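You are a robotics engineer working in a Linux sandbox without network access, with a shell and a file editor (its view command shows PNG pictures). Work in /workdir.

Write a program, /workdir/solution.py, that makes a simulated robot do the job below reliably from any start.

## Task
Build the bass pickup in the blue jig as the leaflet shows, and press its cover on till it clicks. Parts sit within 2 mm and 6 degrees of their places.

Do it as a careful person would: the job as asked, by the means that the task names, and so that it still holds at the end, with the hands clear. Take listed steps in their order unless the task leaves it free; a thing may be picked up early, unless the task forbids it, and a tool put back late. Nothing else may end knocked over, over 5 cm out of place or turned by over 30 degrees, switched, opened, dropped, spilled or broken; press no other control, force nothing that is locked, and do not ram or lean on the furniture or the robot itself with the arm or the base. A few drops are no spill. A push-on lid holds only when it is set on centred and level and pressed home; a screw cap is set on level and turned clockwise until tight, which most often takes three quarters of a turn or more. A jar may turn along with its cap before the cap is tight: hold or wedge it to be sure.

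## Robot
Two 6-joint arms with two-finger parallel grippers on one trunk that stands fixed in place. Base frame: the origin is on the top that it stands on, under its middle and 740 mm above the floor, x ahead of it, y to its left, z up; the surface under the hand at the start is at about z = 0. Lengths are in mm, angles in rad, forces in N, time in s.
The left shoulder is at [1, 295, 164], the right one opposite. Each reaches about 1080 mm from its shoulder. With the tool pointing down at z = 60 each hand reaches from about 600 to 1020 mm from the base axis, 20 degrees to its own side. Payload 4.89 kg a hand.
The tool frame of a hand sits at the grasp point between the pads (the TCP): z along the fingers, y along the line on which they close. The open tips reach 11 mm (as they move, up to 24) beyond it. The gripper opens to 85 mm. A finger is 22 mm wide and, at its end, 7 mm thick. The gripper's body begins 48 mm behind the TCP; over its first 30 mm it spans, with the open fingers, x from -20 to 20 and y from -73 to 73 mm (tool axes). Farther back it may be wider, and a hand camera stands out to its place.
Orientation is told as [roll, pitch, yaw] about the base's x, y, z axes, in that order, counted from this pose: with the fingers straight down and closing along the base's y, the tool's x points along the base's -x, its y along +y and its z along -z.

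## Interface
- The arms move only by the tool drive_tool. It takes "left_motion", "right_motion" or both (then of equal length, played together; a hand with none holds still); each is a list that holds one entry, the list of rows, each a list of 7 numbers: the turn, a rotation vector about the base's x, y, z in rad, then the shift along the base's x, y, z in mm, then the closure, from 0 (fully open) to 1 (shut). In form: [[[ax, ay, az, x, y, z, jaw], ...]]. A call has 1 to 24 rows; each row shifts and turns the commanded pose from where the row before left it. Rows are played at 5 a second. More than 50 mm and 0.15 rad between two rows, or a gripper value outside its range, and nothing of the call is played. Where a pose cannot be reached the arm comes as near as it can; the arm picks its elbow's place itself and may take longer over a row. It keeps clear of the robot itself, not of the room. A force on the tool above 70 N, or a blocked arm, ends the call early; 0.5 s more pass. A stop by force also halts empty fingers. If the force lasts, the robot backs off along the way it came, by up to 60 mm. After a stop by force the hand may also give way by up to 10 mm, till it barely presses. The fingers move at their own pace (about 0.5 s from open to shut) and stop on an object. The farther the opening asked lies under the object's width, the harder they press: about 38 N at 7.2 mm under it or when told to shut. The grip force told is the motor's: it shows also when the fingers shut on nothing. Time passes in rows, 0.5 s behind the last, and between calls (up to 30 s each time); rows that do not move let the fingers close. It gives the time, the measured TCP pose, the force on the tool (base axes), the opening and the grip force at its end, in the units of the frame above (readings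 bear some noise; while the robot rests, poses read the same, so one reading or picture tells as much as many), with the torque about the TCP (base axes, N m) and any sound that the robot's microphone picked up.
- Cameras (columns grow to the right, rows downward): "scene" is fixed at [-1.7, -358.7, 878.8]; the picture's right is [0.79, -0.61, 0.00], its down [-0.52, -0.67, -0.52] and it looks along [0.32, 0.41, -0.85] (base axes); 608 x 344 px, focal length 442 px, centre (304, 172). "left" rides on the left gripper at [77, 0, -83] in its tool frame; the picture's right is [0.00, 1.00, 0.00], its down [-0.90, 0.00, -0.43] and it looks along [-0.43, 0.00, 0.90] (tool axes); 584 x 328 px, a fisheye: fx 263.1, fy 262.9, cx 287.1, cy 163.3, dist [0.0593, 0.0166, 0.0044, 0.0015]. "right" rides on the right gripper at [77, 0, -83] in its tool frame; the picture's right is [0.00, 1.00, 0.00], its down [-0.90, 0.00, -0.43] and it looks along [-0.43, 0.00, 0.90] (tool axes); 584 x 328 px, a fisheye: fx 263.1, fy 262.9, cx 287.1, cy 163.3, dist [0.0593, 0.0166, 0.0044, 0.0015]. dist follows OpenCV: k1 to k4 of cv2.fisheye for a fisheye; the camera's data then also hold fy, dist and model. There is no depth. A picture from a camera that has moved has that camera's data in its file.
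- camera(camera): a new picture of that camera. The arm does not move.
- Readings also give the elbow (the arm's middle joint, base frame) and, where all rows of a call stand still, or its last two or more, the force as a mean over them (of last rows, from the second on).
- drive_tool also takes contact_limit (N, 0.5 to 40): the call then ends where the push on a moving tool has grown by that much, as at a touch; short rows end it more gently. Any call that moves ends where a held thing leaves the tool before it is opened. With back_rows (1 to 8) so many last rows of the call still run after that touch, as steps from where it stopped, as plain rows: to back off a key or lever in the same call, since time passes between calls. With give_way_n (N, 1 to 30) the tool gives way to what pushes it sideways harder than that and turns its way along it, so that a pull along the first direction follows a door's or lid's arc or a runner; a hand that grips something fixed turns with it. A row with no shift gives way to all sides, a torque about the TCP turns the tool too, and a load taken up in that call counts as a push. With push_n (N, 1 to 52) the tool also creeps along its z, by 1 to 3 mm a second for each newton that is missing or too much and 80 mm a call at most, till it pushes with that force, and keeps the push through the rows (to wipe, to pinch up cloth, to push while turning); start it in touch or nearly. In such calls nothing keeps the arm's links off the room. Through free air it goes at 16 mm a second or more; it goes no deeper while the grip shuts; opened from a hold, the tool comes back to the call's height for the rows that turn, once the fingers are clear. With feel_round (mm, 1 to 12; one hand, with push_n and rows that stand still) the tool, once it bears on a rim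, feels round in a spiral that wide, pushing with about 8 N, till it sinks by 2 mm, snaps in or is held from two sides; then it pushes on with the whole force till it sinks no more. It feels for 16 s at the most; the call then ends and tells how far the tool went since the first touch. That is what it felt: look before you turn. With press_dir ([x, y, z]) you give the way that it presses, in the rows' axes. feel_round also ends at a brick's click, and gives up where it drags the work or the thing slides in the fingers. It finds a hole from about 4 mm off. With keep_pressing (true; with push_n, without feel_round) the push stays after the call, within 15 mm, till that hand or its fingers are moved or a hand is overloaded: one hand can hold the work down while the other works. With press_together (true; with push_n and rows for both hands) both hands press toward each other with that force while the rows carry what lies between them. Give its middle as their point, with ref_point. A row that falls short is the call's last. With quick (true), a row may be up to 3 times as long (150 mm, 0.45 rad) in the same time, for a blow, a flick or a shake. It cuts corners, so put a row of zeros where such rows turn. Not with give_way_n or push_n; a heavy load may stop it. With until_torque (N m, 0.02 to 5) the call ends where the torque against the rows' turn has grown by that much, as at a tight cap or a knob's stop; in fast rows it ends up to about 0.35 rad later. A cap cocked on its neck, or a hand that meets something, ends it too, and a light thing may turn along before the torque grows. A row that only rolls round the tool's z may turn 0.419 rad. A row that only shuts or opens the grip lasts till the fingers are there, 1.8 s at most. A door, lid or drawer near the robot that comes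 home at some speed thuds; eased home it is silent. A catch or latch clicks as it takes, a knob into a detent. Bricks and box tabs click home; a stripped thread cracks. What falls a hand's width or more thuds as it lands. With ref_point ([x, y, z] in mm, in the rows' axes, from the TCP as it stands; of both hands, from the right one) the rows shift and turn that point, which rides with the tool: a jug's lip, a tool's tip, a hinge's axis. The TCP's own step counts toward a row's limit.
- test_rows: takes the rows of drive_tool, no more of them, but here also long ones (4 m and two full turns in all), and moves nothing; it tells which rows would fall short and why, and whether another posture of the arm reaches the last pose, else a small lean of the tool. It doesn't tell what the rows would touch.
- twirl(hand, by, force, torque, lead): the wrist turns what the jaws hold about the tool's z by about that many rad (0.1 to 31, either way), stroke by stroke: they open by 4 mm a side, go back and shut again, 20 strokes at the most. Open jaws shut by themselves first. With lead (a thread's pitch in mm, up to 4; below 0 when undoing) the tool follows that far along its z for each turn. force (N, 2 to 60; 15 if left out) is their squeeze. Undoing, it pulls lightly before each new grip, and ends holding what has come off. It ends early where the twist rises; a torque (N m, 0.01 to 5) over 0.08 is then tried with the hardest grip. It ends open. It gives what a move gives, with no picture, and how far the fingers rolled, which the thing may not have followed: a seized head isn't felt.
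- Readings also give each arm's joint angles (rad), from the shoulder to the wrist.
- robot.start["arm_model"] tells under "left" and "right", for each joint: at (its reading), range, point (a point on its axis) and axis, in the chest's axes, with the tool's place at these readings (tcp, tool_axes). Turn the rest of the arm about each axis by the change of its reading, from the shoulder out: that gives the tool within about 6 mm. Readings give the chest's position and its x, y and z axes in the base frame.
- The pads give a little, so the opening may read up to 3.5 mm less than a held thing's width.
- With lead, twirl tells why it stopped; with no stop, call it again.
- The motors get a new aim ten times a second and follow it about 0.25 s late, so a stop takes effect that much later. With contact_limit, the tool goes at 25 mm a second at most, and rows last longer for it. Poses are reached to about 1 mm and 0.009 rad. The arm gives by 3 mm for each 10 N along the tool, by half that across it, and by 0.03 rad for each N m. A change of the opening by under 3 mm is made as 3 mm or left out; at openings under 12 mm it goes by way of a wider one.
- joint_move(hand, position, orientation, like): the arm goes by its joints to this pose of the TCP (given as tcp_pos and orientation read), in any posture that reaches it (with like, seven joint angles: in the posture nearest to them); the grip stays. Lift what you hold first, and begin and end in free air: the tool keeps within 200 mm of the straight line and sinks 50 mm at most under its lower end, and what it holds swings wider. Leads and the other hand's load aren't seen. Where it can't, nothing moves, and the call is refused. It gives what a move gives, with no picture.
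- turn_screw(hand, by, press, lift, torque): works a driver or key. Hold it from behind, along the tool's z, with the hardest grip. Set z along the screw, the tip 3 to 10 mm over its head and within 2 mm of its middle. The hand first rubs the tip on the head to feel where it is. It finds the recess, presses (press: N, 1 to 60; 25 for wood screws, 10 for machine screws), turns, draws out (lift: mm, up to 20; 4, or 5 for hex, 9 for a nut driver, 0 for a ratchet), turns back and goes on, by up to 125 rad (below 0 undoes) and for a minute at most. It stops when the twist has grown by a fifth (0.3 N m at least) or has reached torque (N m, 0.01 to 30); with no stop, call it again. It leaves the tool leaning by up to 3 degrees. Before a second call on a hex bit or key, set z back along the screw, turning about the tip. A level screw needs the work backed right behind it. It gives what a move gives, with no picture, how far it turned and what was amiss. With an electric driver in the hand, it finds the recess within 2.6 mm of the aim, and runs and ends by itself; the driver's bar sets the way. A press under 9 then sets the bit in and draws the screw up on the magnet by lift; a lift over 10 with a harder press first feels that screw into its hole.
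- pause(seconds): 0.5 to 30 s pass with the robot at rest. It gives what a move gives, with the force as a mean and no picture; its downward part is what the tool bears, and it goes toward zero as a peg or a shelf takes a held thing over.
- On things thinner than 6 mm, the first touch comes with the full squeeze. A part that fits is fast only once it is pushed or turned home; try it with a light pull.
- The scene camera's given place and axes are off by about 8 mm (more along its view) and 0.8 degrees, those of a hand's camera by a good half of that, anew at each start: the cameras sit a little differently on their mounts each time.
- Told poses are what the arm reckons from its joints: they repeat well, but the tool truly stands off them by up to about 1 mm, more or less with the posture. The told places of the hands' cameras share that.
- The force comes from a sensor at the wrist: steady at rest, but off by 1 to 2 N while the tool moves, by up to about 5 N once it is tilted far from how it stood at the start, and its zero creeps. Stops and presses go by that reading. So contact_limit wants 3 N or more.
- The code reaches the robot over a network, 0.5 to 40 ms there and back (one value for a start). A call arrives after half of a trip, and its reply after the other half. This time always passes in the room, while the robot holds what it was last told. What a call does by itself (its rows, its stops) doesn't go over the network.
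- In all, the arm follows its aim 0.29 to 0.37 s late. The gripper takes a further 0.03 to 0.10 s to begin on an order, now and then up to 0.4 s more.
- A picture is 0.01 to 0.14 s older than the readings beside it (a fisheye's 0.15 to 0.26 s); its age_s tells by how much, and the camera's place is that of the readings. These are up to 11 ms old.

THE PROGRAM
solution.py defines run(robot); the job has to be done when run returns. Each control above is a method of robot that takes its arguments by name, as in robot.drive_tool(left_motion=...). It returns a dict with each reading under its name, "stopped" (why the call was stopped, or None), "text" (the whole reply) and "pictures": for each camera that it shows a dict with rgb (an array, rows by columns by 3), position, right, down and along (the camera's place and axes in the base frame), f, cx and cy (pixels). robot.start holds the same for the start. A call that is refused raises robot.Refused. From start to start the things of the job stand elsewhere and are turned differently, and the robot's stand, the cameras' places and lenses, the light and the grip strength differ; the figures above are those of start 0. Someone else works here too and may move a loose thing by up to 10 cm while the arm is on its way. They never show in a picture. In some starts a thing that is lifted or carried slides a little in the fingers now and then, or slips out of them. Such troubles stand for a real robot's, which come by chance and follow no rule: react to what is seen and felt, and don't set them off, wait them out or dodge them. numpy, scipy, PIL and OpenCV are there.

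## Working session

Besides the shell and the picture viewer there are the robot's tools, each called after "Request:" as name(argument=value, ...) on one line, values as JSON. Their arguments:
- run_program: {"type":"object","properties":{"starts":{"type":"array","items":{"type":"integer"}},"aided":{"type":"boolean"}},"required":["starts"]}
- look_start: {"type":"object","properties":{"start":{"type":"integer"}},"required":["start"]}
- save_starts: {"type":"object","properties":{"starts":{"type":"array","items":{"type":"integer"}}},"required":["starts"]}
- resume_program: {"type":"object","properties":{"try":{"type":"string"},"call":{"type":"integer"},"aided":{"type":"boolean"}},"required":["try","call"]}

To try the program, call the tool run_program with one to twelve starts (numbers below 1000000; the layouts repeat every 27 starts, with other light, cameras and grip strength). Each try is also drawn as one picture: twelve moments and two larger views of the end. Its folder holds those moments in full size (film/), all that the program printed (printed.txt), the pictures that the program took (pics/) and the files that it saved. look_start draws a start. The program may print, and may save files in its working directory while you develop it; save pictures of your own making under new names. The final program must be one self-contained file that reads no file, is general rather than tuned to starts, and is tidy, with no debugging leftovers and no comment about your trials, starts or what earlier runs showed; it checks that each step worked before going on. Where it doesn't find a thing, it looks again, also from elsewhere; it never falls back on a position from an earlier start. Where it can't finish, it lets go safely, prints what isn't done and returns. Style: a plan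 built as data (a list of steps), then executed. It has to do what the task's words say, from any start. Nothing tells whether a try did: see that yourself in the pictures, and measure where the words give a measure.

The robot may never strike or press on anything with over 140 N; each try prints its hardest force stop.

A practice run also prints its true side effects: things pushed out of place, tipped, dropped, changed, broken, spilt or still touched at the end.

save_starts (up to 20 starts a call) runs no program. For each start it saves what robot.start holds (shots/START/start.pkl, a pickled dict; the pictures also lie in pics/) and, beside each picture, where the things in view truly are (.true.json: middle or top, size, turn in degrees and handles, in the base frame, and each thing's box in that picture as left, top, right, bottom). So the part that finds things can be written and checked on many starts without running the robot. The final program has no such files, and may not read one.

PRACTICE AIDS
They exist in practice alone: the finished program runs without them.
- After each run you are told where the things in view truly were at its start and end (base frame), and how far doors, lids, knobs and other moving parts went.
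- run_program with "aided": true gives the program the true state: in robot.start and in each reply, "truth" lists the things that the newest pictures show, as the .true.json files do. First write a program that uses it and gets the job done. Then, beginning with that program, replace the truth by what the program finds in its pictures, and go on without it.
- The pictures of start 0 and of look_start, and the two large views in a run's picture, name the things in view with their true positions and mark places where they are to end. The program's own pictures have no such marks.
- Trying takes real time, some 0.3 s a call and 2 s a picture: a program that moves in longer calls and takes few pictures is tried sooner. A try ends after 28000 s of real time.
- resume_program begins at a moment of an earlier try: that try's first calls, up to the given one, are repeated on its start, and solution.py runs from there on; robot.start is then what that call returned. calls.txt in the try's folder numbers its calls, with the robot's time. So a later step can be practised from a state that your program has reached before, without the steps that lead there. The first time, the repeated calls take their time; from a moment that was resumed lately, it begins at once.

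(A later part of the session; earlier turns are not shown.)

```bash
cd /workdir && sed -n 35,75p src/2_vision.py; cat src/3_motion.py
```

```text
    def middle(self):
        """The point of the bench in the middle of the part of the picture that no finger hides."""
        way = self.frame[:3, :3] @ [0, -0.15, 1]
        return self.eye - way * self.eye[2] / min(way[2], -0.5)

    def project(self, points):
        place = self.frame
        local = (points - place[:3, 3]) @ place[:3, :3]
        aside = np.hypot(local[..., 0], local[..., 1]) + 1e-9
        angle = np.arctan2(aside, local[..., 2])
        if self.bend is None:
            radius = np.tan(np.minimum(angle, 1.4))
        else:
            radius = angle * (1 + angle ** 2 * np.polyval(self.bend[::-1], angle ** 2))
        return local[..., :2] * (radius / aside)[..., None] * self.focal + self.centre

    def inside(self, pixels, border=4):
        size = np.array(self.rgb.shape[1::-1])
        within = ((pixels > border) & (pixels < size - 1 - border)).all(-1)
        return within if self.bend is None else within & (norm(pixels - self.centre, axis=-1) < 300)

    def shows(self, points, things=()):
        return self.inside(self.project(points)) & ~hidden(points, self.eye, [*things, *self.fingers])

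    def sample(self, pixels, image=None, how=cv2.INTER_LINEAR):
        """The picture's values at a table of pixels."""
        return cv2.remap(self.rgb if image is None else image, pixels.astype(np.float32), None, how,
                         borderMode=cv2.BORDER_REPLICATE)

    def edge_map(self, blur):
        if blur not in self.edge_maps:
            self.edge_maps[blur] = cv2.GaussianBlur(self.edge_map(0), (0, 0), blur) if blur else edge_map(self.rgb)
        return self.edge_maps[blur]

    def redness(self):
        red, green, blue = np.moveaxis(np.log(cv2.GaussianBlur(self.rgb, (0, 0), 1) + 8), 2, 0)
        return (red - green > 0.45) & (green - blue < 0.4 * (red - green))

    def without(self, grounds, things):
        """The same picture, blind to the cloth, to things and to the known edges and empty holes of
        what they lie on."""
# ---------------------------------------------------------------- moving the arms

JAW_SPAN = 85.0
ELBOW_MOST = 2.70       # folded farther, an arm meets its own shoulder
WORK_HIGH = 215.0       # up to this height of the TCP, a wrist passes under the shelf
UNSEEN_TOP = 42.0       # loose parts that were not noticed stay below this


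class Arm:
    """One arm: its joints, its camera, where it was last told to be and what it holds."""

    def __init__(self, name, start):
        self.name = name
        model = start["arm_model"][name]
        chest = frame(*start["chest position"])
        chest[:3, :3] = np.array(start["chest axes"]).T
        joints = [k for k, axis in enumerate(model["axis"]) if any(axis)]
        self.rest, self.range = np.array(model["at"])[joints], np.array(model["range"])[joints]
        self.range[2, 1] = min(self.range[2, 1], ELBOW_MOST + 0.05)
        self.points = apply(chest, np.array(model["point"])[joints])
        self.axes = unit(np.array(model["axis"])[joints]) @ chest[:3, :3].T
        self.rest_hand = frame(*model["tcp"])
        self.rest_hand[:3, :3] = Rotation.from_matrix(np.array(model["tool_axes"]).T * [-1, 1, -1]).as_matrix()
        self.rest_hand = chest @ self.rest_hand
        self.aim = np.r_[start[name + "_tcp_pos"], start[name + "_orientation"]]
        self.opening = JAW_SPAN
        self.camera = inv(frame(*self.aim)) @ camera_frame(start["pictures"][name])
        self.mount, self.calibrated, self.parked = np.eye(4), False, False
        self.held, self.span = None, 0.0        # what it holds, and how wide that is
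        self.grip = self.taken = np.eye(4)      # the held thing in the hand's frame: now and as taken
        self.middle = 0.0       # where along the hand's y its camera sees the pads meet

    def forward(self, angles):
        """The joints' points and axes, and the hand's frame."""
        turns = Rotation.from_rotvec(self.axes * (angles - self.rest)[:, None]).as_matrix()
        turn, offset, points, axes = np.eye(3), np.zeros(3), [], []
        for point, axis, own in zip(self.points, self.axes, turns):
            points.append(turn @ point + offset)
            axes.append(turn @ axis)
            turn = turn @ own
            offset = points[-1] - turn @ point
        hand = np.eye(4)
        hand[:3, :3], hand[:3, 3] = turn, offset
        return np.array(points), np.array(axes), hand @ self.rest_hand

    def solve(self, pose):
        """The joint angles for a pose, with its yaw taken as it is wound; None if out of range."""
        goal, angles = frame(*pose), self.rest.copy()
        wrist, rest_wrist = (spot(hand, (0, 0, 240)) - self.points[0] for hand in (goal, self.rest_hand))
        swing = wrap(np.arctan2(wrist[1], wrist[0]) - np.arctan2(rest_wrist[1], rest_wrist[0]))
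        angles[0] += swing * self.axes[0, 2]
        angles[-1] += (pose[5] - yaw_of(self.rest_hand) - swing) * self.axes[-1, 2]
        for _ in range(25):
            points, axes, hand = self.forward(angles)
            turn = Rotation.from_matrix(goal[:3, :3] @ hand[:3, :3].T).as_rotvec()
            error = np.r_[goal[:3, 3] - hand[:3, 3], 200 * turn]
            if norm(error) < 1:
                return angles if self.leeway(angles) > 0.05 else None
            rows = np.hstack([np.cross(axes, hand[:3, 3] - points), 200 * axes]).T
            change = np.linalg.solve(rows.T @ rows + 100 * np.eye(6), rows.T @ error)
            angles = angles + change / max(1, abs(change).max() / 0.4)
        return None

    def leeway(self, angles):
        """How far the joints are from their ends, and the elbow and wrist from lying straight."""
        return min((angles - self.range[:, 0]).min(), (self.range[:, 1] - angles).min(),
                   angles[2] - 0.3, abs(np.sin(angles[4])) - 0.25)

    def links(self, angles):
        """Points along the forearm and the wrist, which are some 60 mm thick round them."""
        points, axes, hand = self.forward(angles)
        elbow, first, second, third = points[2:]
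        chain = [elbow, first, second, second + axes[4] * ((third - second) @ axes[4]), spot(hand, (0, 0, 190))]
        return np.vstack([np.linspace(a, b, 6) for a, b in zip(chain, chain[1:])])

    def skin(self, opening):
        """Points on the hand and on what it holds, in the hand's frame."""
        held = [apply(self.grip, skin(self.held.shape.boxes, 8))] if self.held else []
        return np.vstack([hand_skin(opening)] + held)


def between(first, second, step, turn):
    """Poses from the first (left out) to the second, no farther apart than a step and a turn."""
    change = second - first
    count = max(1, int(np.ceil(max(norm(change[:3]) / step, abs(change[3:]).sum() / turn))))
    return [first + change * k / count for k in range(1, count + 1)]


def rows_through(poses, opening):
    rows = []
    for first, second in zip(poses, poses[1:]):
        turn = Rotation.from_euler("xyz", second[3:]) * Rotation.from_euler("xyz", first[3:]).inv()
        turn = turn.as_rotvec() * (abs(second[3:] - first[3:]).max() > 1e-9)
        rows.append([*map(float, turn), *map(float, second[:3] - first[:3]), 1 - float(opening) / JAW_SPAN])
    return rows


class Rig:
    """The robot, and the room as far as it is known: plans ways through it and drives them."""

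    def __init__(self, robot):
        self.robot, self.reading = robot, robot.start
        self.arms = {name: Arm(name, robot.start) for name in ("right", "left")}
        self.bench = self.leaflet = None
        self.body = [Thing(TRUNK, np.eye(4))] + [Thing(ARM_FOOT, frame(*arm.points[0, :2])) for arm in self.arms.values()]
        self.room = []
        self.loose = []
        self.clicked = False

    def set_bench(self, place):
        self.bench, self.leaflet = Thing(TRAYS, place), Thing(LEAFLET, place @ LEAFLET_FRAME)
        self.room = [self.bench, self.leaflet, Thing(FURNITURE, place), Thing(BENCH_TOP, place)]

    def obstacles(self, *but):
        held = [arm.held for arm in self.arms.values()]
        return [thing for thing in self.room + self.body + self.loose if thing not in but and thing not in held]

    def pose(self, arm):
        told = frame(*self.reading[arm.name + "_tcp_pos"], *self.reading[arm.name + "_orientation"])
        return pose_of(told, arm.aim[5])

    def force(self, arm):
        return np.array(self.reading[arm.name + "_contact_force"])

    def width(self, arm):
        return self.reading[arm.name + "_width"]

    def drive(self, arm, *goals, step=45.0, turn=0.14, opening=None, settle=0, **options):
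        """Go straight from goal to goal. Tells whether the way was gone to its end."""
        arm.opening = arm.opening if opening is None else float(np.clip(opening, 0, JAW_SPAN))
        arm.parked = False
        poses = [arm.aim]
        for goal in goals:
            poses += between(poses[-1], np.array(goal, float), step, turn)
        poses += [poses[-1]] * settle
        while len(poses) > 1:
            part, poses = poses[:25], poses[24:]
            self.reading = self.robot.drive_tool(**{arm.name + "_motion": [rows_through(part, arm.opening)]},
                                                 **options)
            self.clicked |= bool(re.search("heard:.*(snap|click)", self.reading["text"]))
            reached, stopped = self.pose(arm), self.reading["stopped"] or ""
            if arm.held:
                arm.held.frame = frame(*reached) @ arm.grip
                if "left the tool" in stopped or self.width(arm) < arm.span - 4.5:
                    arm.aim, name, arm.held = reached, arm.held.shape.name, None
                    raise Trouble(f"the {name} slipped out of the fingers")
            if "row's line" in stopped:
                dense = np.vstack([np.linspace(a, b, 200) for a, b in zip(part, part[1:])])
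                arm.aim = dense[norm((dense - reached) * [1, 1, 1, 50, 50, 50], axis=1).argmin()]
                return False
            if stopped or "out of reach" in self.reading["text"] or "push_n" in options:
                arm.aim = reached
                return False
            arm.aim = part[-1].copy()
            if norm(self.force(arm)) < 2:
                arm.aim += 0.3 * (reached - part[-1])
        return True

    def creep(self, arm, *goals, force=4.0, step=1.5, settle=1):
        """Go slowly from goal to goal. Tells whether the hand met no such force."""
        return self.drive(arm, *goals, step=step, contact_limit=force, settle=settle)

    def set_opening(self, arm, opening):
        self.drive(arm, arm.aim, opening=opening)

    def look(self, arm):
        picture = self.robot.camera(camera=arm.name)["pictures"][arm.name]
        return View(picture, arm, self.width(arm))

    def clearance(self, points, poses, things):
        return gaps(np.vstack([apply(frame(*pose), points) for pose in poses]), things).min()

    def reaches(self, arm, pose):
        """Whether the joints allow a pose with the forearm and wrist clear of the room."""
        angles = arm.solve(pose)
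        return angles is not None and gaps(arm.links(angles), self.room, 80.0).min() > 68

    def short_rows(self, arm, poses):
        """The rows of a way that the robot itself finds out of reach, counted back from the last."""
        rows = rows_through([arm.aim] + list(poses), arm.opening)
        try:
            text = self.robot.test_rows(**{arm.name + "_motion": [rows]})["text"]
        except self.robot.Refused:
            return [len(rows)]
        listed = re.search(r"short: row ([\d, ]+)", text)
        return [len(rows) - int(row) for row in re.findall(r"\d+", listed[1])] if listed else [len(rows)] * ("short" in text)

    def route(self, arm, goal, opening, then=()):
        """A free way to a goal: up, across (if need be by the middle of the bench) and down."""
        points, things = arm.skin(max(opening, self.width(arm))), self.obstacles()
        if not all(self.reaches(arm, pose) for pose in (goal, *then)):
            return None
        middle = (arm.aim + goal) / 2
        hub = np.r_[self.bench.position[0] + 10, middle[1], 0, 0, 0, middle[5]]
        for height, vias in itertools.product((0, 95, 130, 170, WORK_HIGH), ([], [hub])):
            ends = [np.r_[pose[:2], max(pose[2], height), pose[3:]] for pose in (arm.aim, goal)]
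            level = ends[:1] + [raised(via, (ends[0][2] + ends[1][2]) / 2) for via in vias] + ends[1:]
            across = [pose for a, b in zip(level, level[1:]) for pose in between(a, b, 25, 0.2)]
            lowest = min(apply(frame(*pose), points)[:, 2].min() for pose in ends + across)
            if lowest < UNSEEN_TOP or self.clearance(points, across, things) < 10:
                continue
            if self.clearance(arm.skin(opening), between(ends[1], goal, 15, 1), things) < 1:
                return None
            if not all(self.reaches(arm, pose) for pose in across[::2]):
                continue
            way = [pose for pose, before in zip(level + [goal], [arm.aim] + level) if norm(pose - before) > 1e-6] or [goal]
            poses = [arm.aim] + way + list(then)
            short = self.short_rows(arm, [pose for a, b in zip(poses, poses[1:]) for pose in between(a, b, 200, 0.7)])
            if not short:
                return way
            if min(short) <= len(then):
                return None
        return None

    def travel(self, arm, goal, opening=None, then=()):
        """Go to a goal by a free way, if there is one that also allows the poses after it."""
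        opening = arm.opening if opening is None else opening
        self.park(next(other for other in self.arms.values() if other is not arm))
        if arm.aim[2] > WORK_HIGH + 80:
            self.drive(arm, np.r_[arm.aim[:2], WORK_HIGH, arm.aim[3:]])
        way = self.route(arm, goal, self.width(arm) if arm.held else opening, then)
        if way is None:
            return False
        if not self.drive(arm, *way, opening=opening, step=35 if arm.held else 48, settle=2):
            raise Trouble(f"the {arm.name} arm was stopped on its way")
        return True

    def park(self, arm):
        """Lift an arm high up before its own shoulder, where the other one can pass under it."""
        if arm.parked:
            return
        base = arm.points[0]
        goal = np.array([base[0] + 255, base[1] - 135 * np.sign(base[1]), 500, 0, 0, 0])
        here = arm.aim
        low = np.r_[here[:2], max(here[2], WORK_HIGH), here[3:]]
        near = np.r_[goal[:2], low[2], goal[3:]]
        if not self.drive(arm, low, near, goal):
            raise Trouble(f"the {arm.name} arm could not be parked")
        arm.parked = True

    def windings(self, arm, place):
        """The poses of a hand's frame, one for each way to wind the wrist to it."""
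        pose = pose_of(place)
        return [pose + [0, 0, 0, 0, 0, turns * 2 * np.pi] for turns in (-1, 0, 1)
                if abs(pose[5] + turns * 2 * np.pi) < 4.7]

    def face(self, arm, point, distance, yaw, pitch):
        """Bring a point into the free part of the camera's picture, as nearly in the way asked as
        the room allows. Tells whether it allows any way."""
        choices = sorted(itertools.product(np.arange(-4, 5) * np.pi / 4, (0, -0.25, 0.3, -0.55, 0.6), (1, 1.25, 1.6)),
                         key=lambda c: 0.5 * abs(c[0]) + 2 * abs(c[1]) + 2.5 * (c[2] - 1))
        opening = arm.opening if arm.held else JAW_SPAN
        points = arm.skin(opening)
        for turn, lean, farther in choices:
            place = frame(*point, pitch=pitch + lean, yaw=yaw + turn)
            place = place @ frame(*(-arm.camera[:3, 3] - distance * farther * np.array([0.247, 0, -0.969])))
            for pose in sorted(self.windings(arm, place), key=lambda p: abs(p[5] - arm.aim[5])):
                if self.clearance(points, [pose], self.obstacles()) > 12 and self.travel(arm, pose, opening):
                    return True
        return False
```

```bash
cd /workdir && cat src/4_finding.py src/5_grips.py
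```

```text
# ---------------------------------------------------------------- finding things in pictures

# How far a thing may be from a guess, along and about its own axes.
LYING_LEVEL = (2.5, 2.5, 0.3, 0.003, 0.003, 0.04)
LYING_ASKEW = (3, 3, 3, 0.12, 0.08, 0.05)


def views_of(thing, views, others=(), most=4):
    """The pictures that show a thing best."""
    def worth(view):
        return len(visible_edges(thing, view, others)[0]) / norm(view.eye - thing.position) ** 2
    ranked = sorted(((worth(view), k) for k, view in enumerate(views)), reverse=True)
    return [views[k] for value, k in ranked[:most] if value > 0.15 * ranked[0][0]]


def colour_of(thing, view, others):
    points = apply(thing.frame, thing.shape.face)
    points = points[view.shows(points, [other for other in others if other is not thing])]
    return np.median(view.sample(view.project(points)[None])[0], 0) if len(points) > 3 else None


def has_its_colour(thing, views, others=()):
    """Whether a thing's top has the right colour in any picture; glare may spoil it in some."""
    for colour in (colour_of(thing, view, others) for view in views):
        if colour is not None:
            red, green, blue = np.log(colour + 10)
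            grey = abs(red - blue) < 0.3
            if {JIG: blue - red > 0.25, PLATE: green - blue > 0.62 and red - green < 0.5 * (green - blue),
                    SPACER: grey and colour[1] > 120, COVER: colour[1] < 100}.get(thing.shape, grey):
                return True
    return False


def pin_down(thing, views, others):
    """Fit a thing to pictures as lying level, or askew where they clearly show it so."""
    home_in(thing, views, LYING_LEVEL, others, tries=250)
    fit([thing], views, LYING_LEVEL, others)
    level = agreement([thing], views, others)
    if level < 0.85 and thing.shape is not JIG:
        askew = Thing(thing.shape, thing.frame)
        home_in(askew, views, LYING_ASKEW, others, rounds=5)
        fit([askew], views, LYING_ASKEW, others)
        if agreement([askew], views, others) > level + 0.12:
            thing.frame = askew.frame


def find_parts(shape, views, others, count, feet):
    """Up to so many more things of a shape that lie more or less level in the pictures, at one of
    several heights; the first of these is the likeliest."""
    guesses = [(merit, Thing(shape, place), view) for view in views
               for merit, place in match_outline(shape, view, Chart(view.middle()[:2], (190, 190), 1.5), feet[0])]
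    found, tried = [], []
    for _, thing, view in sorted(guesses, key=lambda guess: -guess[0]):
        known = [*others, *found]
        if len(found) == count or len(tried) > count + 8:
            break
        taken = tried + [other.position for other in known if other.shape is shape or feet[0] < JIG.high[2] / 2]
        if any(norm(thing.position[:2] - place[:2]) < 8 for place in taken) or not has_its_colour(thing, [view], known):
            continue
        tried.append(thing.position)
        near = views_of(thing, views, known)
        way = (view.eye - thing.position) / (view.eye[2] - thing.position[2] - shape.face[0, 2])
        frames = np.array([frame(*way * (foot - feet[0])) @ thing.frame for foot in feet])
        thing.frame = frames[support(thing, frames, near, known, 2.0).argmax()]
        pin_down(thing, near, known)
        if tilt_of(thing.frame) < 0.45 and agreement([thing], near, known) > 0.6 and has_its_colour(thing, near, known):
            found.append(thing)
    return found


def in_rack_hole(trays, points, radius):
    return (norm(apply(inv(trays.frame), points)[:, None, :2] - RACK_HOLES, axis=2) < radius).any(1)


def ground(grounds, points):
    """The height of what lies under points: the bench or one of the grounds. The first of these is
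    the trays, whose rack has holes."""
    height = np.zeros(len(points))
    for thing in grounds:
        local, boxes = apply(inv(thing.frame), points)[:, None, :2], thing.shape.boxes
        over = ((local > boxes[:, 0, :2]) & (local < boxes[:, 1, :2])).all(2)
        height = np.maximum(height, (over * (boxes[:, 1, 2] + thing.position[2])).max(1))
    return np.where(in_rack_hole(grounds[0], points, POLE_RADIUS + 1) & (height < RACK_TOP + 1), TRAY_TOP, height)


def resting(grounds, things, places, attitudes):
    """The frames of pole pieces at level places and in attitudes (tilt and its bearing), let down
    to the ground. Those that would stick in something or topple over are left out."""
    turns = Rotation.from_euler("yz", attitudes).as_matrix()
    frames = np.tile(np.eye(4), (len(places), len(turns), 1, 1))
    frames[..., :3, :3], frames[..., :2, 3] = turns, places[:, None]
    frames = frames.reshape(-1, 4, 4)
    half, radius = POLE_LONG / 2, POLE_RADIUS
    upright, flat = frames[:, 2, 2] > 0.9999, frames[:, 2, 2] < 0.01
    foot = np.c_[radius * ~upright, np.zeros(len(frames)), -half * ~flat]
    foot = frames[:, :3, 3] + np.einsum("nij,nj->ni", frames[:, :3, :3], foot)
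    frames[:, 2, 3] = ground(grounds, foot) - foot[:, 2]
    outline = np.vstack([ring(0, 0, z, radius, 6, (-0.52, 5.76))[:, :3] for z in (-half, 0, half)]
                        + [[(radius, 0, z) for z in np.linspace(-half, half, 9)], [(0, 0, -half)]])
    points = apply(frames, outline)
    gap = gaps(points.reshape(-1, 3), [grounds[0], *things], 3.0).reshape(points.shape[:2])
    gap = np.minimum(gap, points[..., 2])
    across = ((points - frames[:, None, :3, 3])[..., :2] * (foot - frames[:, :3, 3])[:, None, :2]).sum(2) <= 0
    propped = upright | flat | ((gap < 1) & across & (points[..., 2] > points[..., 2].min(1)[:, None] + 3)).any(1)
    racked = in_rack_hole(grounds[0], apply(frames, [(0, 0, -half)])[:, 0], 2.5) & (frames[:, 2, 2] > 0.9)
    return frames[((gap.min(1) > -1) & propped) | racked]


def pole_merit(frames, views, things, blur):
    """How well pole pieces at many frames would lie on the pictures' edges, from -1 to 1. Their top
    rim, lower rim and flanks count, and for those that lie, the streaks of the mirrored room."""
    half = POLE_LONG / 2
    streaks = [line((x, y, -half), (x, y, half), 6, 3) for x, y, *_ in ring(0, 0, 0, POLE_RADIUS, 8, (-1.2, 1.2))]
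    edges = np.vstack([POLE.edges] + streaks)
    rims, flanks = edges[:, 5] == 0, (edges[:, 5] != 0) & (edges[:, 0] == 0)
    kinds = np.array([rims & (edges[:, 2] > 0), rims & (edges[:, 2] < 0), flanks, ~rims & ~flanks])
    upright, lying = np.array([(0.55, 0.13, 0.32, 0), (0.28, 0.22, 0.28, 0.22)]) @ (kinds / kinds.sum(1, keepdims=True))
    shares = lying + (upright - lying) * frames[:, 2, 2:3] ** 2
    total, weights = np.zeros(len(frames)), np.zeros(len(frames))
    for view in views:
        away = norm(frames[:, :3, 3] - view.eye, axis=1)
        weight = (150 / away) ** 2 * (away < 340) * view.shows(frames[:, :3, 3], things)
        for batch in np.array_split(np.flatnonzero(weight), np.count_nonzero(weight) // 20000 + 1):
            if len(batch):
                _, pixels, normals = trace(view, facing(POLE, frames[batch], view.eye), edges)
                total[batch] += weight[batch] * (edge_support(view, pixels, normals, blur) * shares[batch]).sum(1)
        weights += weight
    return total / (weights + 0.25)


def busy_places(views, grounds, things, chart):
    """For each place of a chart, how much the pictures show edges that run more than one way."""
    points = chart.points(0)
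    points[..., 2] = np.maximum(ground(grounds, points.reshape(-1, 3)).reshape(points.shape[:2]) + 4, 11)
    total, weights = 0, 0.15
    for view in views:
        edges = view.edge_map(0)
        busy = cv2.GaussianBlur(norm(edges, axis=2), (0, 0), 5) - norm(view.edge_map(5), axis=2)
        away = norm(points - view.eye, axis=2)
        weight = (150 / away) ** 2 * (away < 340) * view.shows(points.reshape(-1, 3), things).reshape(away.shape)
        total, weights = total + weight * np.sqrt(view.sample(view.project(points), busy).clip(0)), weights + weight
    return total / weights


def attitude_of(place):
    return tilt_of(place), np.arctan2(place[1, 2], place[0, 2])


def pin_down_pole(place, views, grounds, things):
    """The best frame for a pole piece near a guess, and its merit."""
    for size in (1, 0.35):
        tilt, bearing = attitude_of(place)
        steps = size * np.linspace(-1, 1, 5)
        tilts = [tilt] if tilt < 0.05 or tilt > 1.55 else np.clip(tilt + 0.16 * steps, 0.2, 1.35)
        attitudes = list(itertools.product(tilts, [0] if tilt < 0.05 else bearing + 0.2 * steps))
        places = Chart(place[:2, 3], (1.5 * size, 1.5 * size), 0.5 * size).points(0)[..., :2].reshape(-1, 2)
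        frames = np.vstack([[place], resting(grounds, things, places, attitudes)])
        merits = pole_merit(frames, views, things, 0.8)
        place = frames[merits.argmax()]
    return merits.max(), place


def find_poles(views, grounds, things, chart, count):
    """Up to so many pole pieces within a chart, however they stand, lean or lie, with their merits."""
    views = [view.without(grounds, things) for view in views]
    busy = ndimage.grey_closing(busy_places(views, grounds, things, chart), int(18 / chart.cell))
    places = chart.points(0)[busy >= max(0.35, np.sort(busy.ravel())[-min(1500, busy.size)])][:, :2]
    attitudes = [(tilt, turn * np.pi * k / number) for k in range(18) for tilt, turn, number in (
        (0, 0, 1), (0.33, 2, 8), (0.6, 2, 12), (0.87, 2, 16), (1.14, 2, 16), (np.pi / 2, 1, 12)) if k < number]
    frames = resting(grounds, things, places, attitudes)
    merits = pole_merit(frames, views, things, 1.2)
    found = []
    while len(frames) and merits.max() > 0.11 and len(found) < count + 6:
        near = norm(frames[:, :3, 3] - frames[merits.argmax(), :3, 3], axis=1) < 9.5
        kinds = np.digitize(frames[:, 2, 2], [0.01, 0.9999])
        fits = [pin_down_pole(frames[np.where(near & (kinds == kind), merits, -1).argmax()], views, grounds, things)
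                for kind in set(kinds[near])]
        merit, place = max(fits, key=lambda item: item[0] - 0.04 * (0.01 < item[1][2, 2] < 0.9999))
        found.append((merit, Thing(POLE, place)))
        rest = ~near & (norm(frames[:, :3, 3] - place[:3, 3], axis=1) > 9.5)
        frames, merits = frames[rest], merits[rest]
    return sorted(found, key=lambda item: -item[0])


def find_cloth(views, bench):
    """The room that the red cloth may take, as far as no picture shows it empty."""
    cell = 12.0
    chart, heights = Chart(bench.position[:2], (360, 660), cell), np.arange(cell / 2, 175, cell)
    points = np.stack([chart.points(z) for z in heights], 2)
    red, clear = np.zeros(points.shape[:3]), np.zeros(points.shape[:3], bool)
    for view in views:
        mask = ndimage.binary_opening(view.redness(), np.ones((5, 5)))
        mask = ndimage.binary_fill_holes(ndimage.binary_closing(np.pad(mask, 20, "edge"), iterations=8))[20:-20, 20:-20]
        seen = view.shows(points.reshape(-1, 3)).reshape(red.shape)
        pixels = view.project(points).reshape(len(chart.xs), -1, 2)
        hit = view.sample(pixels, mask.astype(np.float32)).reshape(red.shape) > 0.5
        red, clear = red + (seen & hit), clear | (seen & ~hit)
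    labels, count = ndimage.label(np.logical_and.accumulate((red >= 2) & ~clear, 2))
    if not count:
        return []
    body = labels == np.bincount(labels.ravel())[1:].argmax() + 1
    boxes = [box(chart.xs[i] + np.array([-cell, cell]) / 2, chart.ys[np.flatnonzero(body[i, :, k])[[0, -1]]],
                 (0, heights[k] + cell))
             for i in range(len(chart.xs)) for k in range(0, len(heights), 2) if body[i, :, k].any()]
    return [Thing(Shape("cloth", boxes), np.eye(4))] if boxes else []


def lettering(jig, side, views, others):
    """How much white lettering one long side of the jig shows; None if no picture shows that side."""
    points = apply(jig.frame, skin([box(50, (50.3 * side,) * 2, (6, 14))], 0.7))
    def frontal(view):
        toward = view.eye - points.mean(0)
        return side * toward @ jig.frame[:3, 1] / norm(toward) ** 2 * view.shows(points[::9], others).mean() ** 3
    view = max(views, key=frontal)
    if frontal(view) < 1 / 900:
        return None
    red = view.sample(view.project(points[view.shows(points, others)])[None])[0, :, 0]
    return np.log((np.percentile(red, 90) + 10) / (np.percentile(red, 20) + 10))
# ---------------------------------------------------------------- choosing grips

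# `direct` tells whether a part so held may go straight to its seat; `feel`, whether the finger tips
# are to feel for what it lies on.
Grasp = namedtuple("Grasp", "cost hand width opening direct feel")
HOVER = 45.0            # how far short of a thing the hand stops to look at it
GRIP_DEPTHS = {PLATE: (4.0, 2.8, PLATE_THICK), SPACER: (4.5,), MAGNET: (3.0,), COIL: (5.0,), COVER: (11.0, 7.0)}
HALF_TURNS = (np.eye(4), frame(yaw=np.pi))
POLE_REACH = tip_reach(2 * POLE_RADIUS)
STEEPEST = 1.1          # how far the hand leans to take a lying pole piece by its end


def flat_grasps(thing):
    """Sets of ways to take a flat part across its width. It is held near its top, so that the
    fingers leave room for its neighbours in the jig."""
    shape, width = thing.shape, width_of(thing.shape)
    for (rank, depth), aside, turn in itertools.product(enumerate(GRIP_DEPTHS[shape]), (0, -6, 6, -12, 12, -20, 20), HALF_TURNS):
        hand = thing.frame @ frame(x=aside, z=shape.face[0, 2] - depth + tip_reach(width)) @ turn
        yield [Grasp(2 * rank + abs(aside) / 5 + (play < 8), hand, width, width + play, True, depth <= PLATE_THICK)
               for play in (12, 6.5)]


def foot_room(x, z, slant):
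    """How high the finger tips would stay over the bench if they stood a pole piece on it, whose
    middle lies at x and z from theirs. Nil at a slant at which the rest of the hand would not."""
    return (POLE_LONG / 2 - 11 * abs(np.sin(slant)) - x * np.sin(slant) - z * np.cos(slant)) * (-1.1 < slant < 0.62)


def pole_grasps(pole):
    """Sets of ways to take a pole piece, one for each attitude of the hand. Best is a grip from above
    on an upright one; next, one by which it can be stood up; last, one by which to lay it elsewhere:
    across it or by both its ends."""
    tilt, bearing = attitude_of(pole.frame)
    upright = tilt < 0.05
    x, z = (ticks.ravel() for ticks in np.meshgrid(np.arange(-16, 16.1), np.arange(-8, 4, 0.5)))
    along = np.linspace(-POLE_LONG / 2, POLE_LONG / 2, 77)
    if upright:
        attitudes = itertools.product(np.arange(16) * np.pi / 8, (0, -0.2, 0.2, 0.45, 0.7))
    else:
        attitudes = itertools.product((bearing, bearing + np.pi), np.arange(-0.6, STEEPEST + 0.05, 0.1))
    for yaw, pitch in attitudes:
        slant = wrap(tilt * np.cos(yaw - bearing) - pitch, np.pi)
        on_pad = (abs(x[:, None] + along * np.sin(slant)) < 10) & (z[:, None] + along * np.cos(slant) > 1)
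        contact, foot = POLE_LONG * on_pad.mean(1), foot_room(x, z, slant)
        direct = upright & (abs(slant) < 0.25) & (foot > 10.5)
        costs = np.select([contact < 3, direct, foot > 2, contact > 6],
                          [np.inf, 6 * abs(slant) + abs(contact - 4.2) + 0.2 * abs(x) + 0.3 * (14 - foot).clip(0),
                           10 + 3 * abs(slant) + (6 - contact).clip(0) + (5 - foot).clip(0) + 0.1 * abs(x),
                           26 + 4 * abs(pitch) + 0.3 * (14 - contact).clip(0) + 0.1 * abs(x)], np.inf)
        attitude = frame(*pole.position, pitch=pitch, yaw=yaw)
        yield [Grasp(costs[k] + (play < 8), attitude @ nudge([-x[k], 0, POLE_REACH - z[k], 0, 0, 0]),
                     2 * POLE_RADIUS, 2 * POLE_RADIUS + play, direct[k], False)
               for k in np.argsort(costs)[:30 if upright else 250] if costs[k] < np.inf for play in (11, 6.5)]
    for side, pitch in itertools.product(SIDES if tilt > 1.5 else (), (0, -0.25, 0.25, 0.5, 0.75)):
        attitude = frame(*pole.position, pitch=pitch, yaw=bearing + side * np.pi / 2)
        yield [Grasp(34 + 4 * abs(pitch) + 0.3 * abs(aside) + high + (play < 8),
                     attitude @ frame(x=aside, z=POLE_REACH + high - 3), POLE_LONG, POLE_LONG + play, False, False)
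               for aside in (0, -4, 4, -8, 8) for high in (0, 1, 2) for play in (11, 6.5)]


def backed(pose, by):
    """A hand's pose drawn back along its fingers."""
    return np.r_[spot(frame(*pose), (0, 0, by)), pose[3:]]


def roomy_grasps(thing, others):
    """Of each set of ways to take a thing, the best for which the hand has room."""
    found = []
    near, close = ([other for other in others if gaps(thing.position[None], [other], far)[0] < far] for far in (330, 90))
    for grasps in filter(None, pole_grasps(thing) if thing.shape is POLE else flat_grasps(thing)):
        tips = np.array([apply(grasp.hand, swept_tips(grasp.width, grasp.opening)) for grasp in grasps])
        rooms = gaps(tips.reshape(-1, 3), close, 8.0).reshape(len(grasps), -1).min(1)
        roomy = [grasp._replace(cost=grasp.cost + 6 / (1 + max(room, 0)))
                 for grasp, room in zip(grasps, rooms) if room > (-1.0 if grasp.feel else 0.4)]
        for grasp in sorted(roomy, key=lambda grasp: grasp.cost)[:4]:
            points = hand_skin(grasp.opening)
            points = points[points[:, 2] > 9 - POLE_REACH]
            if gaps(apply(grasp.hand, np.vstack([points, points + [0, 0, HOVER / 2]])), near, 8.0).min() > 1:
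                found.append(grasp)
                break
    return found
```

```bash
cd /workdir && cat src/6_scout.py src/8_plan.py
```

```text
# ---------------------------------------------------------------- looking round

# Where to look, in the bench's frame: x, y, the camera's distance, the hand's yaw and pitch.
TOUR = [(-70, 205, 200, 0, 0.25), (60, 215, 230, 0, 0), (40, 220, 230, -1.57, 0.1),
        (40, -120, 210, -1.57, 0.25), (-110, -130, 200, -1.57, 0.25), (-150, -190, 200, 0, 0.25),
        (-210, -320, 220, 0, 0.5), (-130, -310, 200, 0, 0.25), (-120, -270, 210, 1.57, 0.25),
        (40, -250, 230, 1.57, 0.25), (10, -280, 230, 0, 0.1), (70, -190, 220, 0, 0)]
SWEEP = [(-190, 40, 0), (-80, 60, 1.57), (50, 60, 0), (50, 180, 1.57), (-70, 190, 0), (-190, 170, 1.57),
         (-190, 310, 0), (-70, 310, 1.57), (60, 310, 0), (60, 430, 1.57), (-70, 430, 0), (-190, 430, 1.57)]
ROUND_THE_JIG = [(190, 0, 0), (190, -0.9, 0.5), (170, -1.9, 0.1), (190, -2.6, 0.4), (190, 0.9, 0.5), (170, 1.9, 0.1)]
STOCK = {COVER: 1, PLATE: 1, SPACER: 2, COIL: 2, MAGNET: 2, POLE: 10}

# How far a thing may be from where it was, along and about its own axes.
ON_THE_BENCH = (2.0, 2.0, 0.5, 0.002, 0.002, 0.02)
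IN_ITS_PLAY = np.array([0.6, 0.6, 1e-4, 1e-6, 1e-6, 0.007])


class Scout:
    """Takes the pictures and keeps track of where the jig and the parts are."""

    def __init__(self, robot):
        self.rig = Rig(robot)
        self.arm = self.rig.arms["right"]
        self.built = {}
        self.views = []
        self.mishaps = []       # places at which a part could not be taken

    def look(self):
        self.views = self.views[-45:] + [self.rig.look(self.arm)]
        return self.views[-1]

    def look_at(self, point, distance, yaw=None, pitch=0.25):
        """A list of one picture of a point, or of none if the hand cannot get there."""
        yaw = self.arm.aim[5] if yaw is None else yaw
        return [self.look()] if self.rig.face(self.arm, point, distance, yaw, pitch) else []

    def screens(self, *but):
        """What may hide something from a camera."""
        things = self.rig.loose + self.rig.body + [self.rig.leaflet]
        return [thing for thing in things if thing not in but and thing.shape.name != "cloth"]

    def stock(self, shape):
        """The things of a shape that are known to lie about."""
        return [thing for thing in self.rig.loose if thing.shape is shape and thing not in self.built.values()]

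    def missing(self, shape):
        return STOCK[shape] - sum(thing.shape is shape for thing in self.rig.loose)

    def find_bench(self):
        rig, pictures = self.rig, self.rig.robot.start["pictures"]
        views = [View(pictures["scene"])] + [View(pictures[name], arm) for name, arm in rig.arms.items()]
        for name in ("left", "right"):
            rig.park(rig.arms[name])
        place = find_trays(views)
        if place is None:
            views = [View(rig.robot.camera(camera="scene")["pictures"]["scene"])]
            place = find_trays(views + [rig.look(arm) for arm in rig.arms.values()])
        if place is None:
            raise Trouble("the trays are nowhere to be seen")
        rig.set_bench(place)

    def find_jig(self):
        """The jig's frame, give or take half a turn."""
        for x, y, distance in ((0, 0, 300), (-50, 0, 250), (50, 0, 250), (0, 120, 280), (0, -120, 280)):
            views = self.look_at(spot(self.rig.bench.frame, (x, y, 0)), distance, 0.0)
            for jig in find_parts(JIG, views, [self.arm.held] if self.arm.held else [], 1, [0.0]):
                return levelled(jig.frame)
        raise Trouble("the jig is nowhere to be seen")

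    def use(self, arm):
        """Go on with an arm, after calibrating its camera on the jig if that is not done yet."""
        self.arm, jig = arm, self.built["jig"]
        if arm.calibrated:
            return
        views = [view for distance, yaw, pitch in ROUND_THE_JIG
                 for view in self.look_at(spot(jig.frame, (0, 0, 25)), distance, yaw, pitch)]
        target, others = Thing(JIG, levelled(jig.frame)), self.screens(jig)
        calibrate(arm, views, [target], others, (16, 12, 10, 8, 6, 5, 4, 3, 2.5, 2, 1.5, 1.25))
        if agreement([target], views, others) < 0.7:
            raise Trouble(f"the {arm.name} camera could not be calibrated")
        shift(list(self.built.values()), target.frame)
        arm.calibrated = True

    def tour(self):
        return [view for x, y, distance, yaw, pitch in TOUR
                for view in self.look_at(spot(self.rig.bench.frame, (x, y, TRAY_TOP)), distance, yaw, pitch)]

    def grounds(self, point):
        """What a pole piece at a point may lie on."""
        on_jig = gaps(np.array([point]), [self.built["jig"]], 60.0)[0] < 35
        return [self.rig.bench] + [thing for thing in self.built.values() if on_jig and thing.shape is not POLE]

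    def inspect(self, pole, views=()):
        """Take a close look at a pole piece from two sides. Tells whether it is one."""
        others = self.screens(pole)
        pole.views = views_of(pole, views, others, 2) + [
            view for yaw in (0, 1.57) for view in self.look_at(pole.position, 150, yaw_of(self.rig.bench.frame) + yaw, -0.1)]
        found = find_poles(pole.views, self.grounds(pole.position), others, Chart(pole.position[:2], (12, 12), 1.5), 1)
        if not found or found[0][0] < 0.17:
            return False
        pole.frame = found[0][1].frame
        return True

    def take_stock(self, shape, views, chart, on_jig=False):
        """Add the things of a shape that the pictures show and that are not known yet."""
        if shape is POLE:
            grounds = self.grounds(self.built["jig"].position) if on_jig else [self.rig.bench]
            for merit, pole in find_poles(views, grounds, self.screens(), chart, self.missing(POLE)):
                doubts = sum(norm(pole.position - place) < 7 for place in self.mishaps)
                sure = merit > 0.3 and tilt_of(pole.frame) < 0.05 and len(views) >= len(TOUR) / 2 and not doubts
                if self.missing(POLE) > 0 and doubts < 3 and (sure or self.inspect(pole, views)):
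                    self.rig.loose.append(pole)
            return
        low = [TRAY_TOP, 0.0, BLOCK_TOP] if shape in (COIL, COVER) else [BLOCK_TOP, TRAY_TOP, 0.0]
        for feet in ([foot + np.array([0, -4, 4]) for foot in (34, 45, 23)] if on_jig else [low, [3, 0, 6, 20]]):
            if self.missing(shape):
                self.rig.loose += find_parts(shape, views, self.screens(), self.missing(shape), feet)

    def face_the_label(self):
        """Turn the jig's frame so that its lettered side is toward -y, as in the leaflet."""
        jig = self.built["jig"]
        for side in (None, *SIDES):
            if side:
                self.look_at(spot(jig.frame, (0, 50 * side, 10)), 180, yaw_of(jig.frame) - side * np.pi / 2, -0.3)
            front, back = (lettering(jig, side, self.views, self.screens(jig)) for side in SIDES)
            if front is not None or back is not None:
                if (0.22 if front is None else front) < (0.22 if back is None else back):
                    jig.frame = jig.frame @ HALF_TURNS[1]
                return

    def survey(self):
        """Find the bench and the jig, calibrate the camera on them, and find the parts."""
        rig = self.rig
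        self.find_bench()
        jig = self.built["jig"] = Thing(JIG, self.find_jig())
        rig.loose.append(jig)
        self.use(self.arm)
        views = self.tour()
        place = find_trays(self.views)
        trays = Thing(TRAYS, rig.bench.frame if place is None else place)
        home_in(trays, views, (4, 4, 0, 0, 0, 0.015), [jig], tries=300)
        calibrate(self.arm, self.views, [jig, trays], [], (3, 2.5, 2, 1.5, 1.25))
        rig.set_bench(trays.frame)
        rig.loose += find_cloth(views, trays)
        self.face_the_label()
        for shape in STOCK:
            self.take_stock(shape, views, Chart(spot(trays.frame, (-50, -220, 0))[:2], (240, 190), 2))

    def search(self, shape, point):
        """Look for the missing things of a shape at a point, round it, and at last all over the bench."""
        views, (x0, y0, _) = [], point
        on_jig = len(self.grounds([x0, y0, 0])) > 1
        for reach, stops in ((50, [(-30, 0, 0), (20, 35, 1.57), (20, -35, -1.57)]),
                             (170, [(90, 0, 0), (0, -90, -1.57), (-90, 0, 0), (0, 90, 1.57)])):
            views += [view for x, y, yaw in stops for view in self.look_at([x0 + x, y0 + y, 8 + 22 * on_jig], 190, yaw)]
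            for high in {on_jig, False}:
                if self.missing(shape):
                    self.take_stock(shape, views, Chart((x0, y0), (reach, reach), 2), high)
            if not self.missing(shape):
                return
        for side in sorted(SIDES, key=lambda side: -side * (y0 - self.rig.bench.position[1])):
            views = [view for x, y, yaw in SWEEP
                     for view in self.look_at(spot(self.rig.bench.frame, (x, y * side, 0)), 230, yaw * side)]
            self.take_stock(shape, views, Chart(spot(self.rig.bench.frame, (-50, 240 * side, 0))[:2], (290, 300), 2))
            if not self.missing(shape):
                return

    def confirm(self, thing):
        """Whether a thing still lies where it did; its frame is fitted to a new picture."""
        others, before, view = self.screens(thing), thing.frame, self.look()
        if thing.shape is POLE:
            grounds = self.grounds(thing.position)
            blind = [each.without(grounds, others) for each in (view, *thing.views)]
            if pin_down_pole(before, blind[:1], grounds, others)[0] < 0.12:
                return False
            thing.frame = pin_down_pole(before, blind, grounds, others)[1]
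            return True
        home_in(thing, [view], (1.2, 1.2, 0.2, 0, 0, 0.02), others, tries=200)
        fit([thing], [view], (2, 2, 0.3, 0.004, 0.004, 0.03), others, expected=before)
        return agreement([thing], [view], others) > 0.6

    def refit(self, view, play):
        """Fit the jig and what is built in it to a picture: all as one, then the parts within a
        share of their play. Tells whether the jig still stands there."""
        jig, *parts = self.built.values()
        others, before = self.screens(), jig.frame
        fit([jig, *parts], [view], ON_THE_BENCH, others, expected=levelled(before))
        if agreement([jig, *parts], [view], others) < 0.4:
            shift([jig, *parts], before)
            return False
        if parts:
            fit(parts, [view], play * IN_ITS_PLAY, others)
        return True

    def follow_jig(self):
        """Find the jig again after it has been moved."""
        before, place = self.built["jig"].frame, self.find_jig()
        turn = HALF_TURNS[int(place[:3, 0] @ before[:3, 0] < 0)]
        shift(list(self.built.values()), place @ turn)
# ---------------------------------------------------------------- the plan

# A part's seat lies at an offset from its host; `entry` tells how far over it the two first meet.
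Step = namedtuple("Step", "name shape host offset entry")
ROWS = {"far": ROW_Y, "near": -ROW_Y}
COIL_FOOT = PLATE_THICK + SPACER_THICK

PLAN = [
    Step("baseplate", PLATE, "jig", (0, 0, PLATE_SEAT), 6.0),
    *[Step(f"{row} spacer", SPACER, "baseplate", (0, y, PLATE_THICK), PIN_TOP - PLATE_THICK) for row, y in ROWS.items()],
    *[Step(f"{row} magnet", MAGNET, f"{row} spacer", (0, 0, 0), SPACER_THICK) for row in ROWS],
    *[Step(f"{row} coil", COIL, "baseplate", (0, y, COIL_FOOT), PIN_TOP - COIL_FOOT) for row, y in ROWS.items()],
    *[Step(f"{row} pole piece {k + 1}", POLE, f"{row} coil", (x, 0, POLE_LONG / 2), COIL_THICK + 1)
      for row in ROWS for k, x in enumerate(POLE_XS)],
    Step("cover", COVER, "baseplate", (0, 0, PLATE_THICK), 5.5),
]


def run(robot):
    job = Job(robot)
    try:
        job.survey()
        for step in PLAN:
            job.build(step)
    except (Trouble, Stuck, robot.Refused) as reason:
        print(f"Stopped: {reason}")
    finally:
        undone = [step.name for step in PLAN if step.name not in job.built]
        print("Not done: " + ", ".join(undone) if undone else "The pickup is built and its cover is on.")
        job.withdraw()
```

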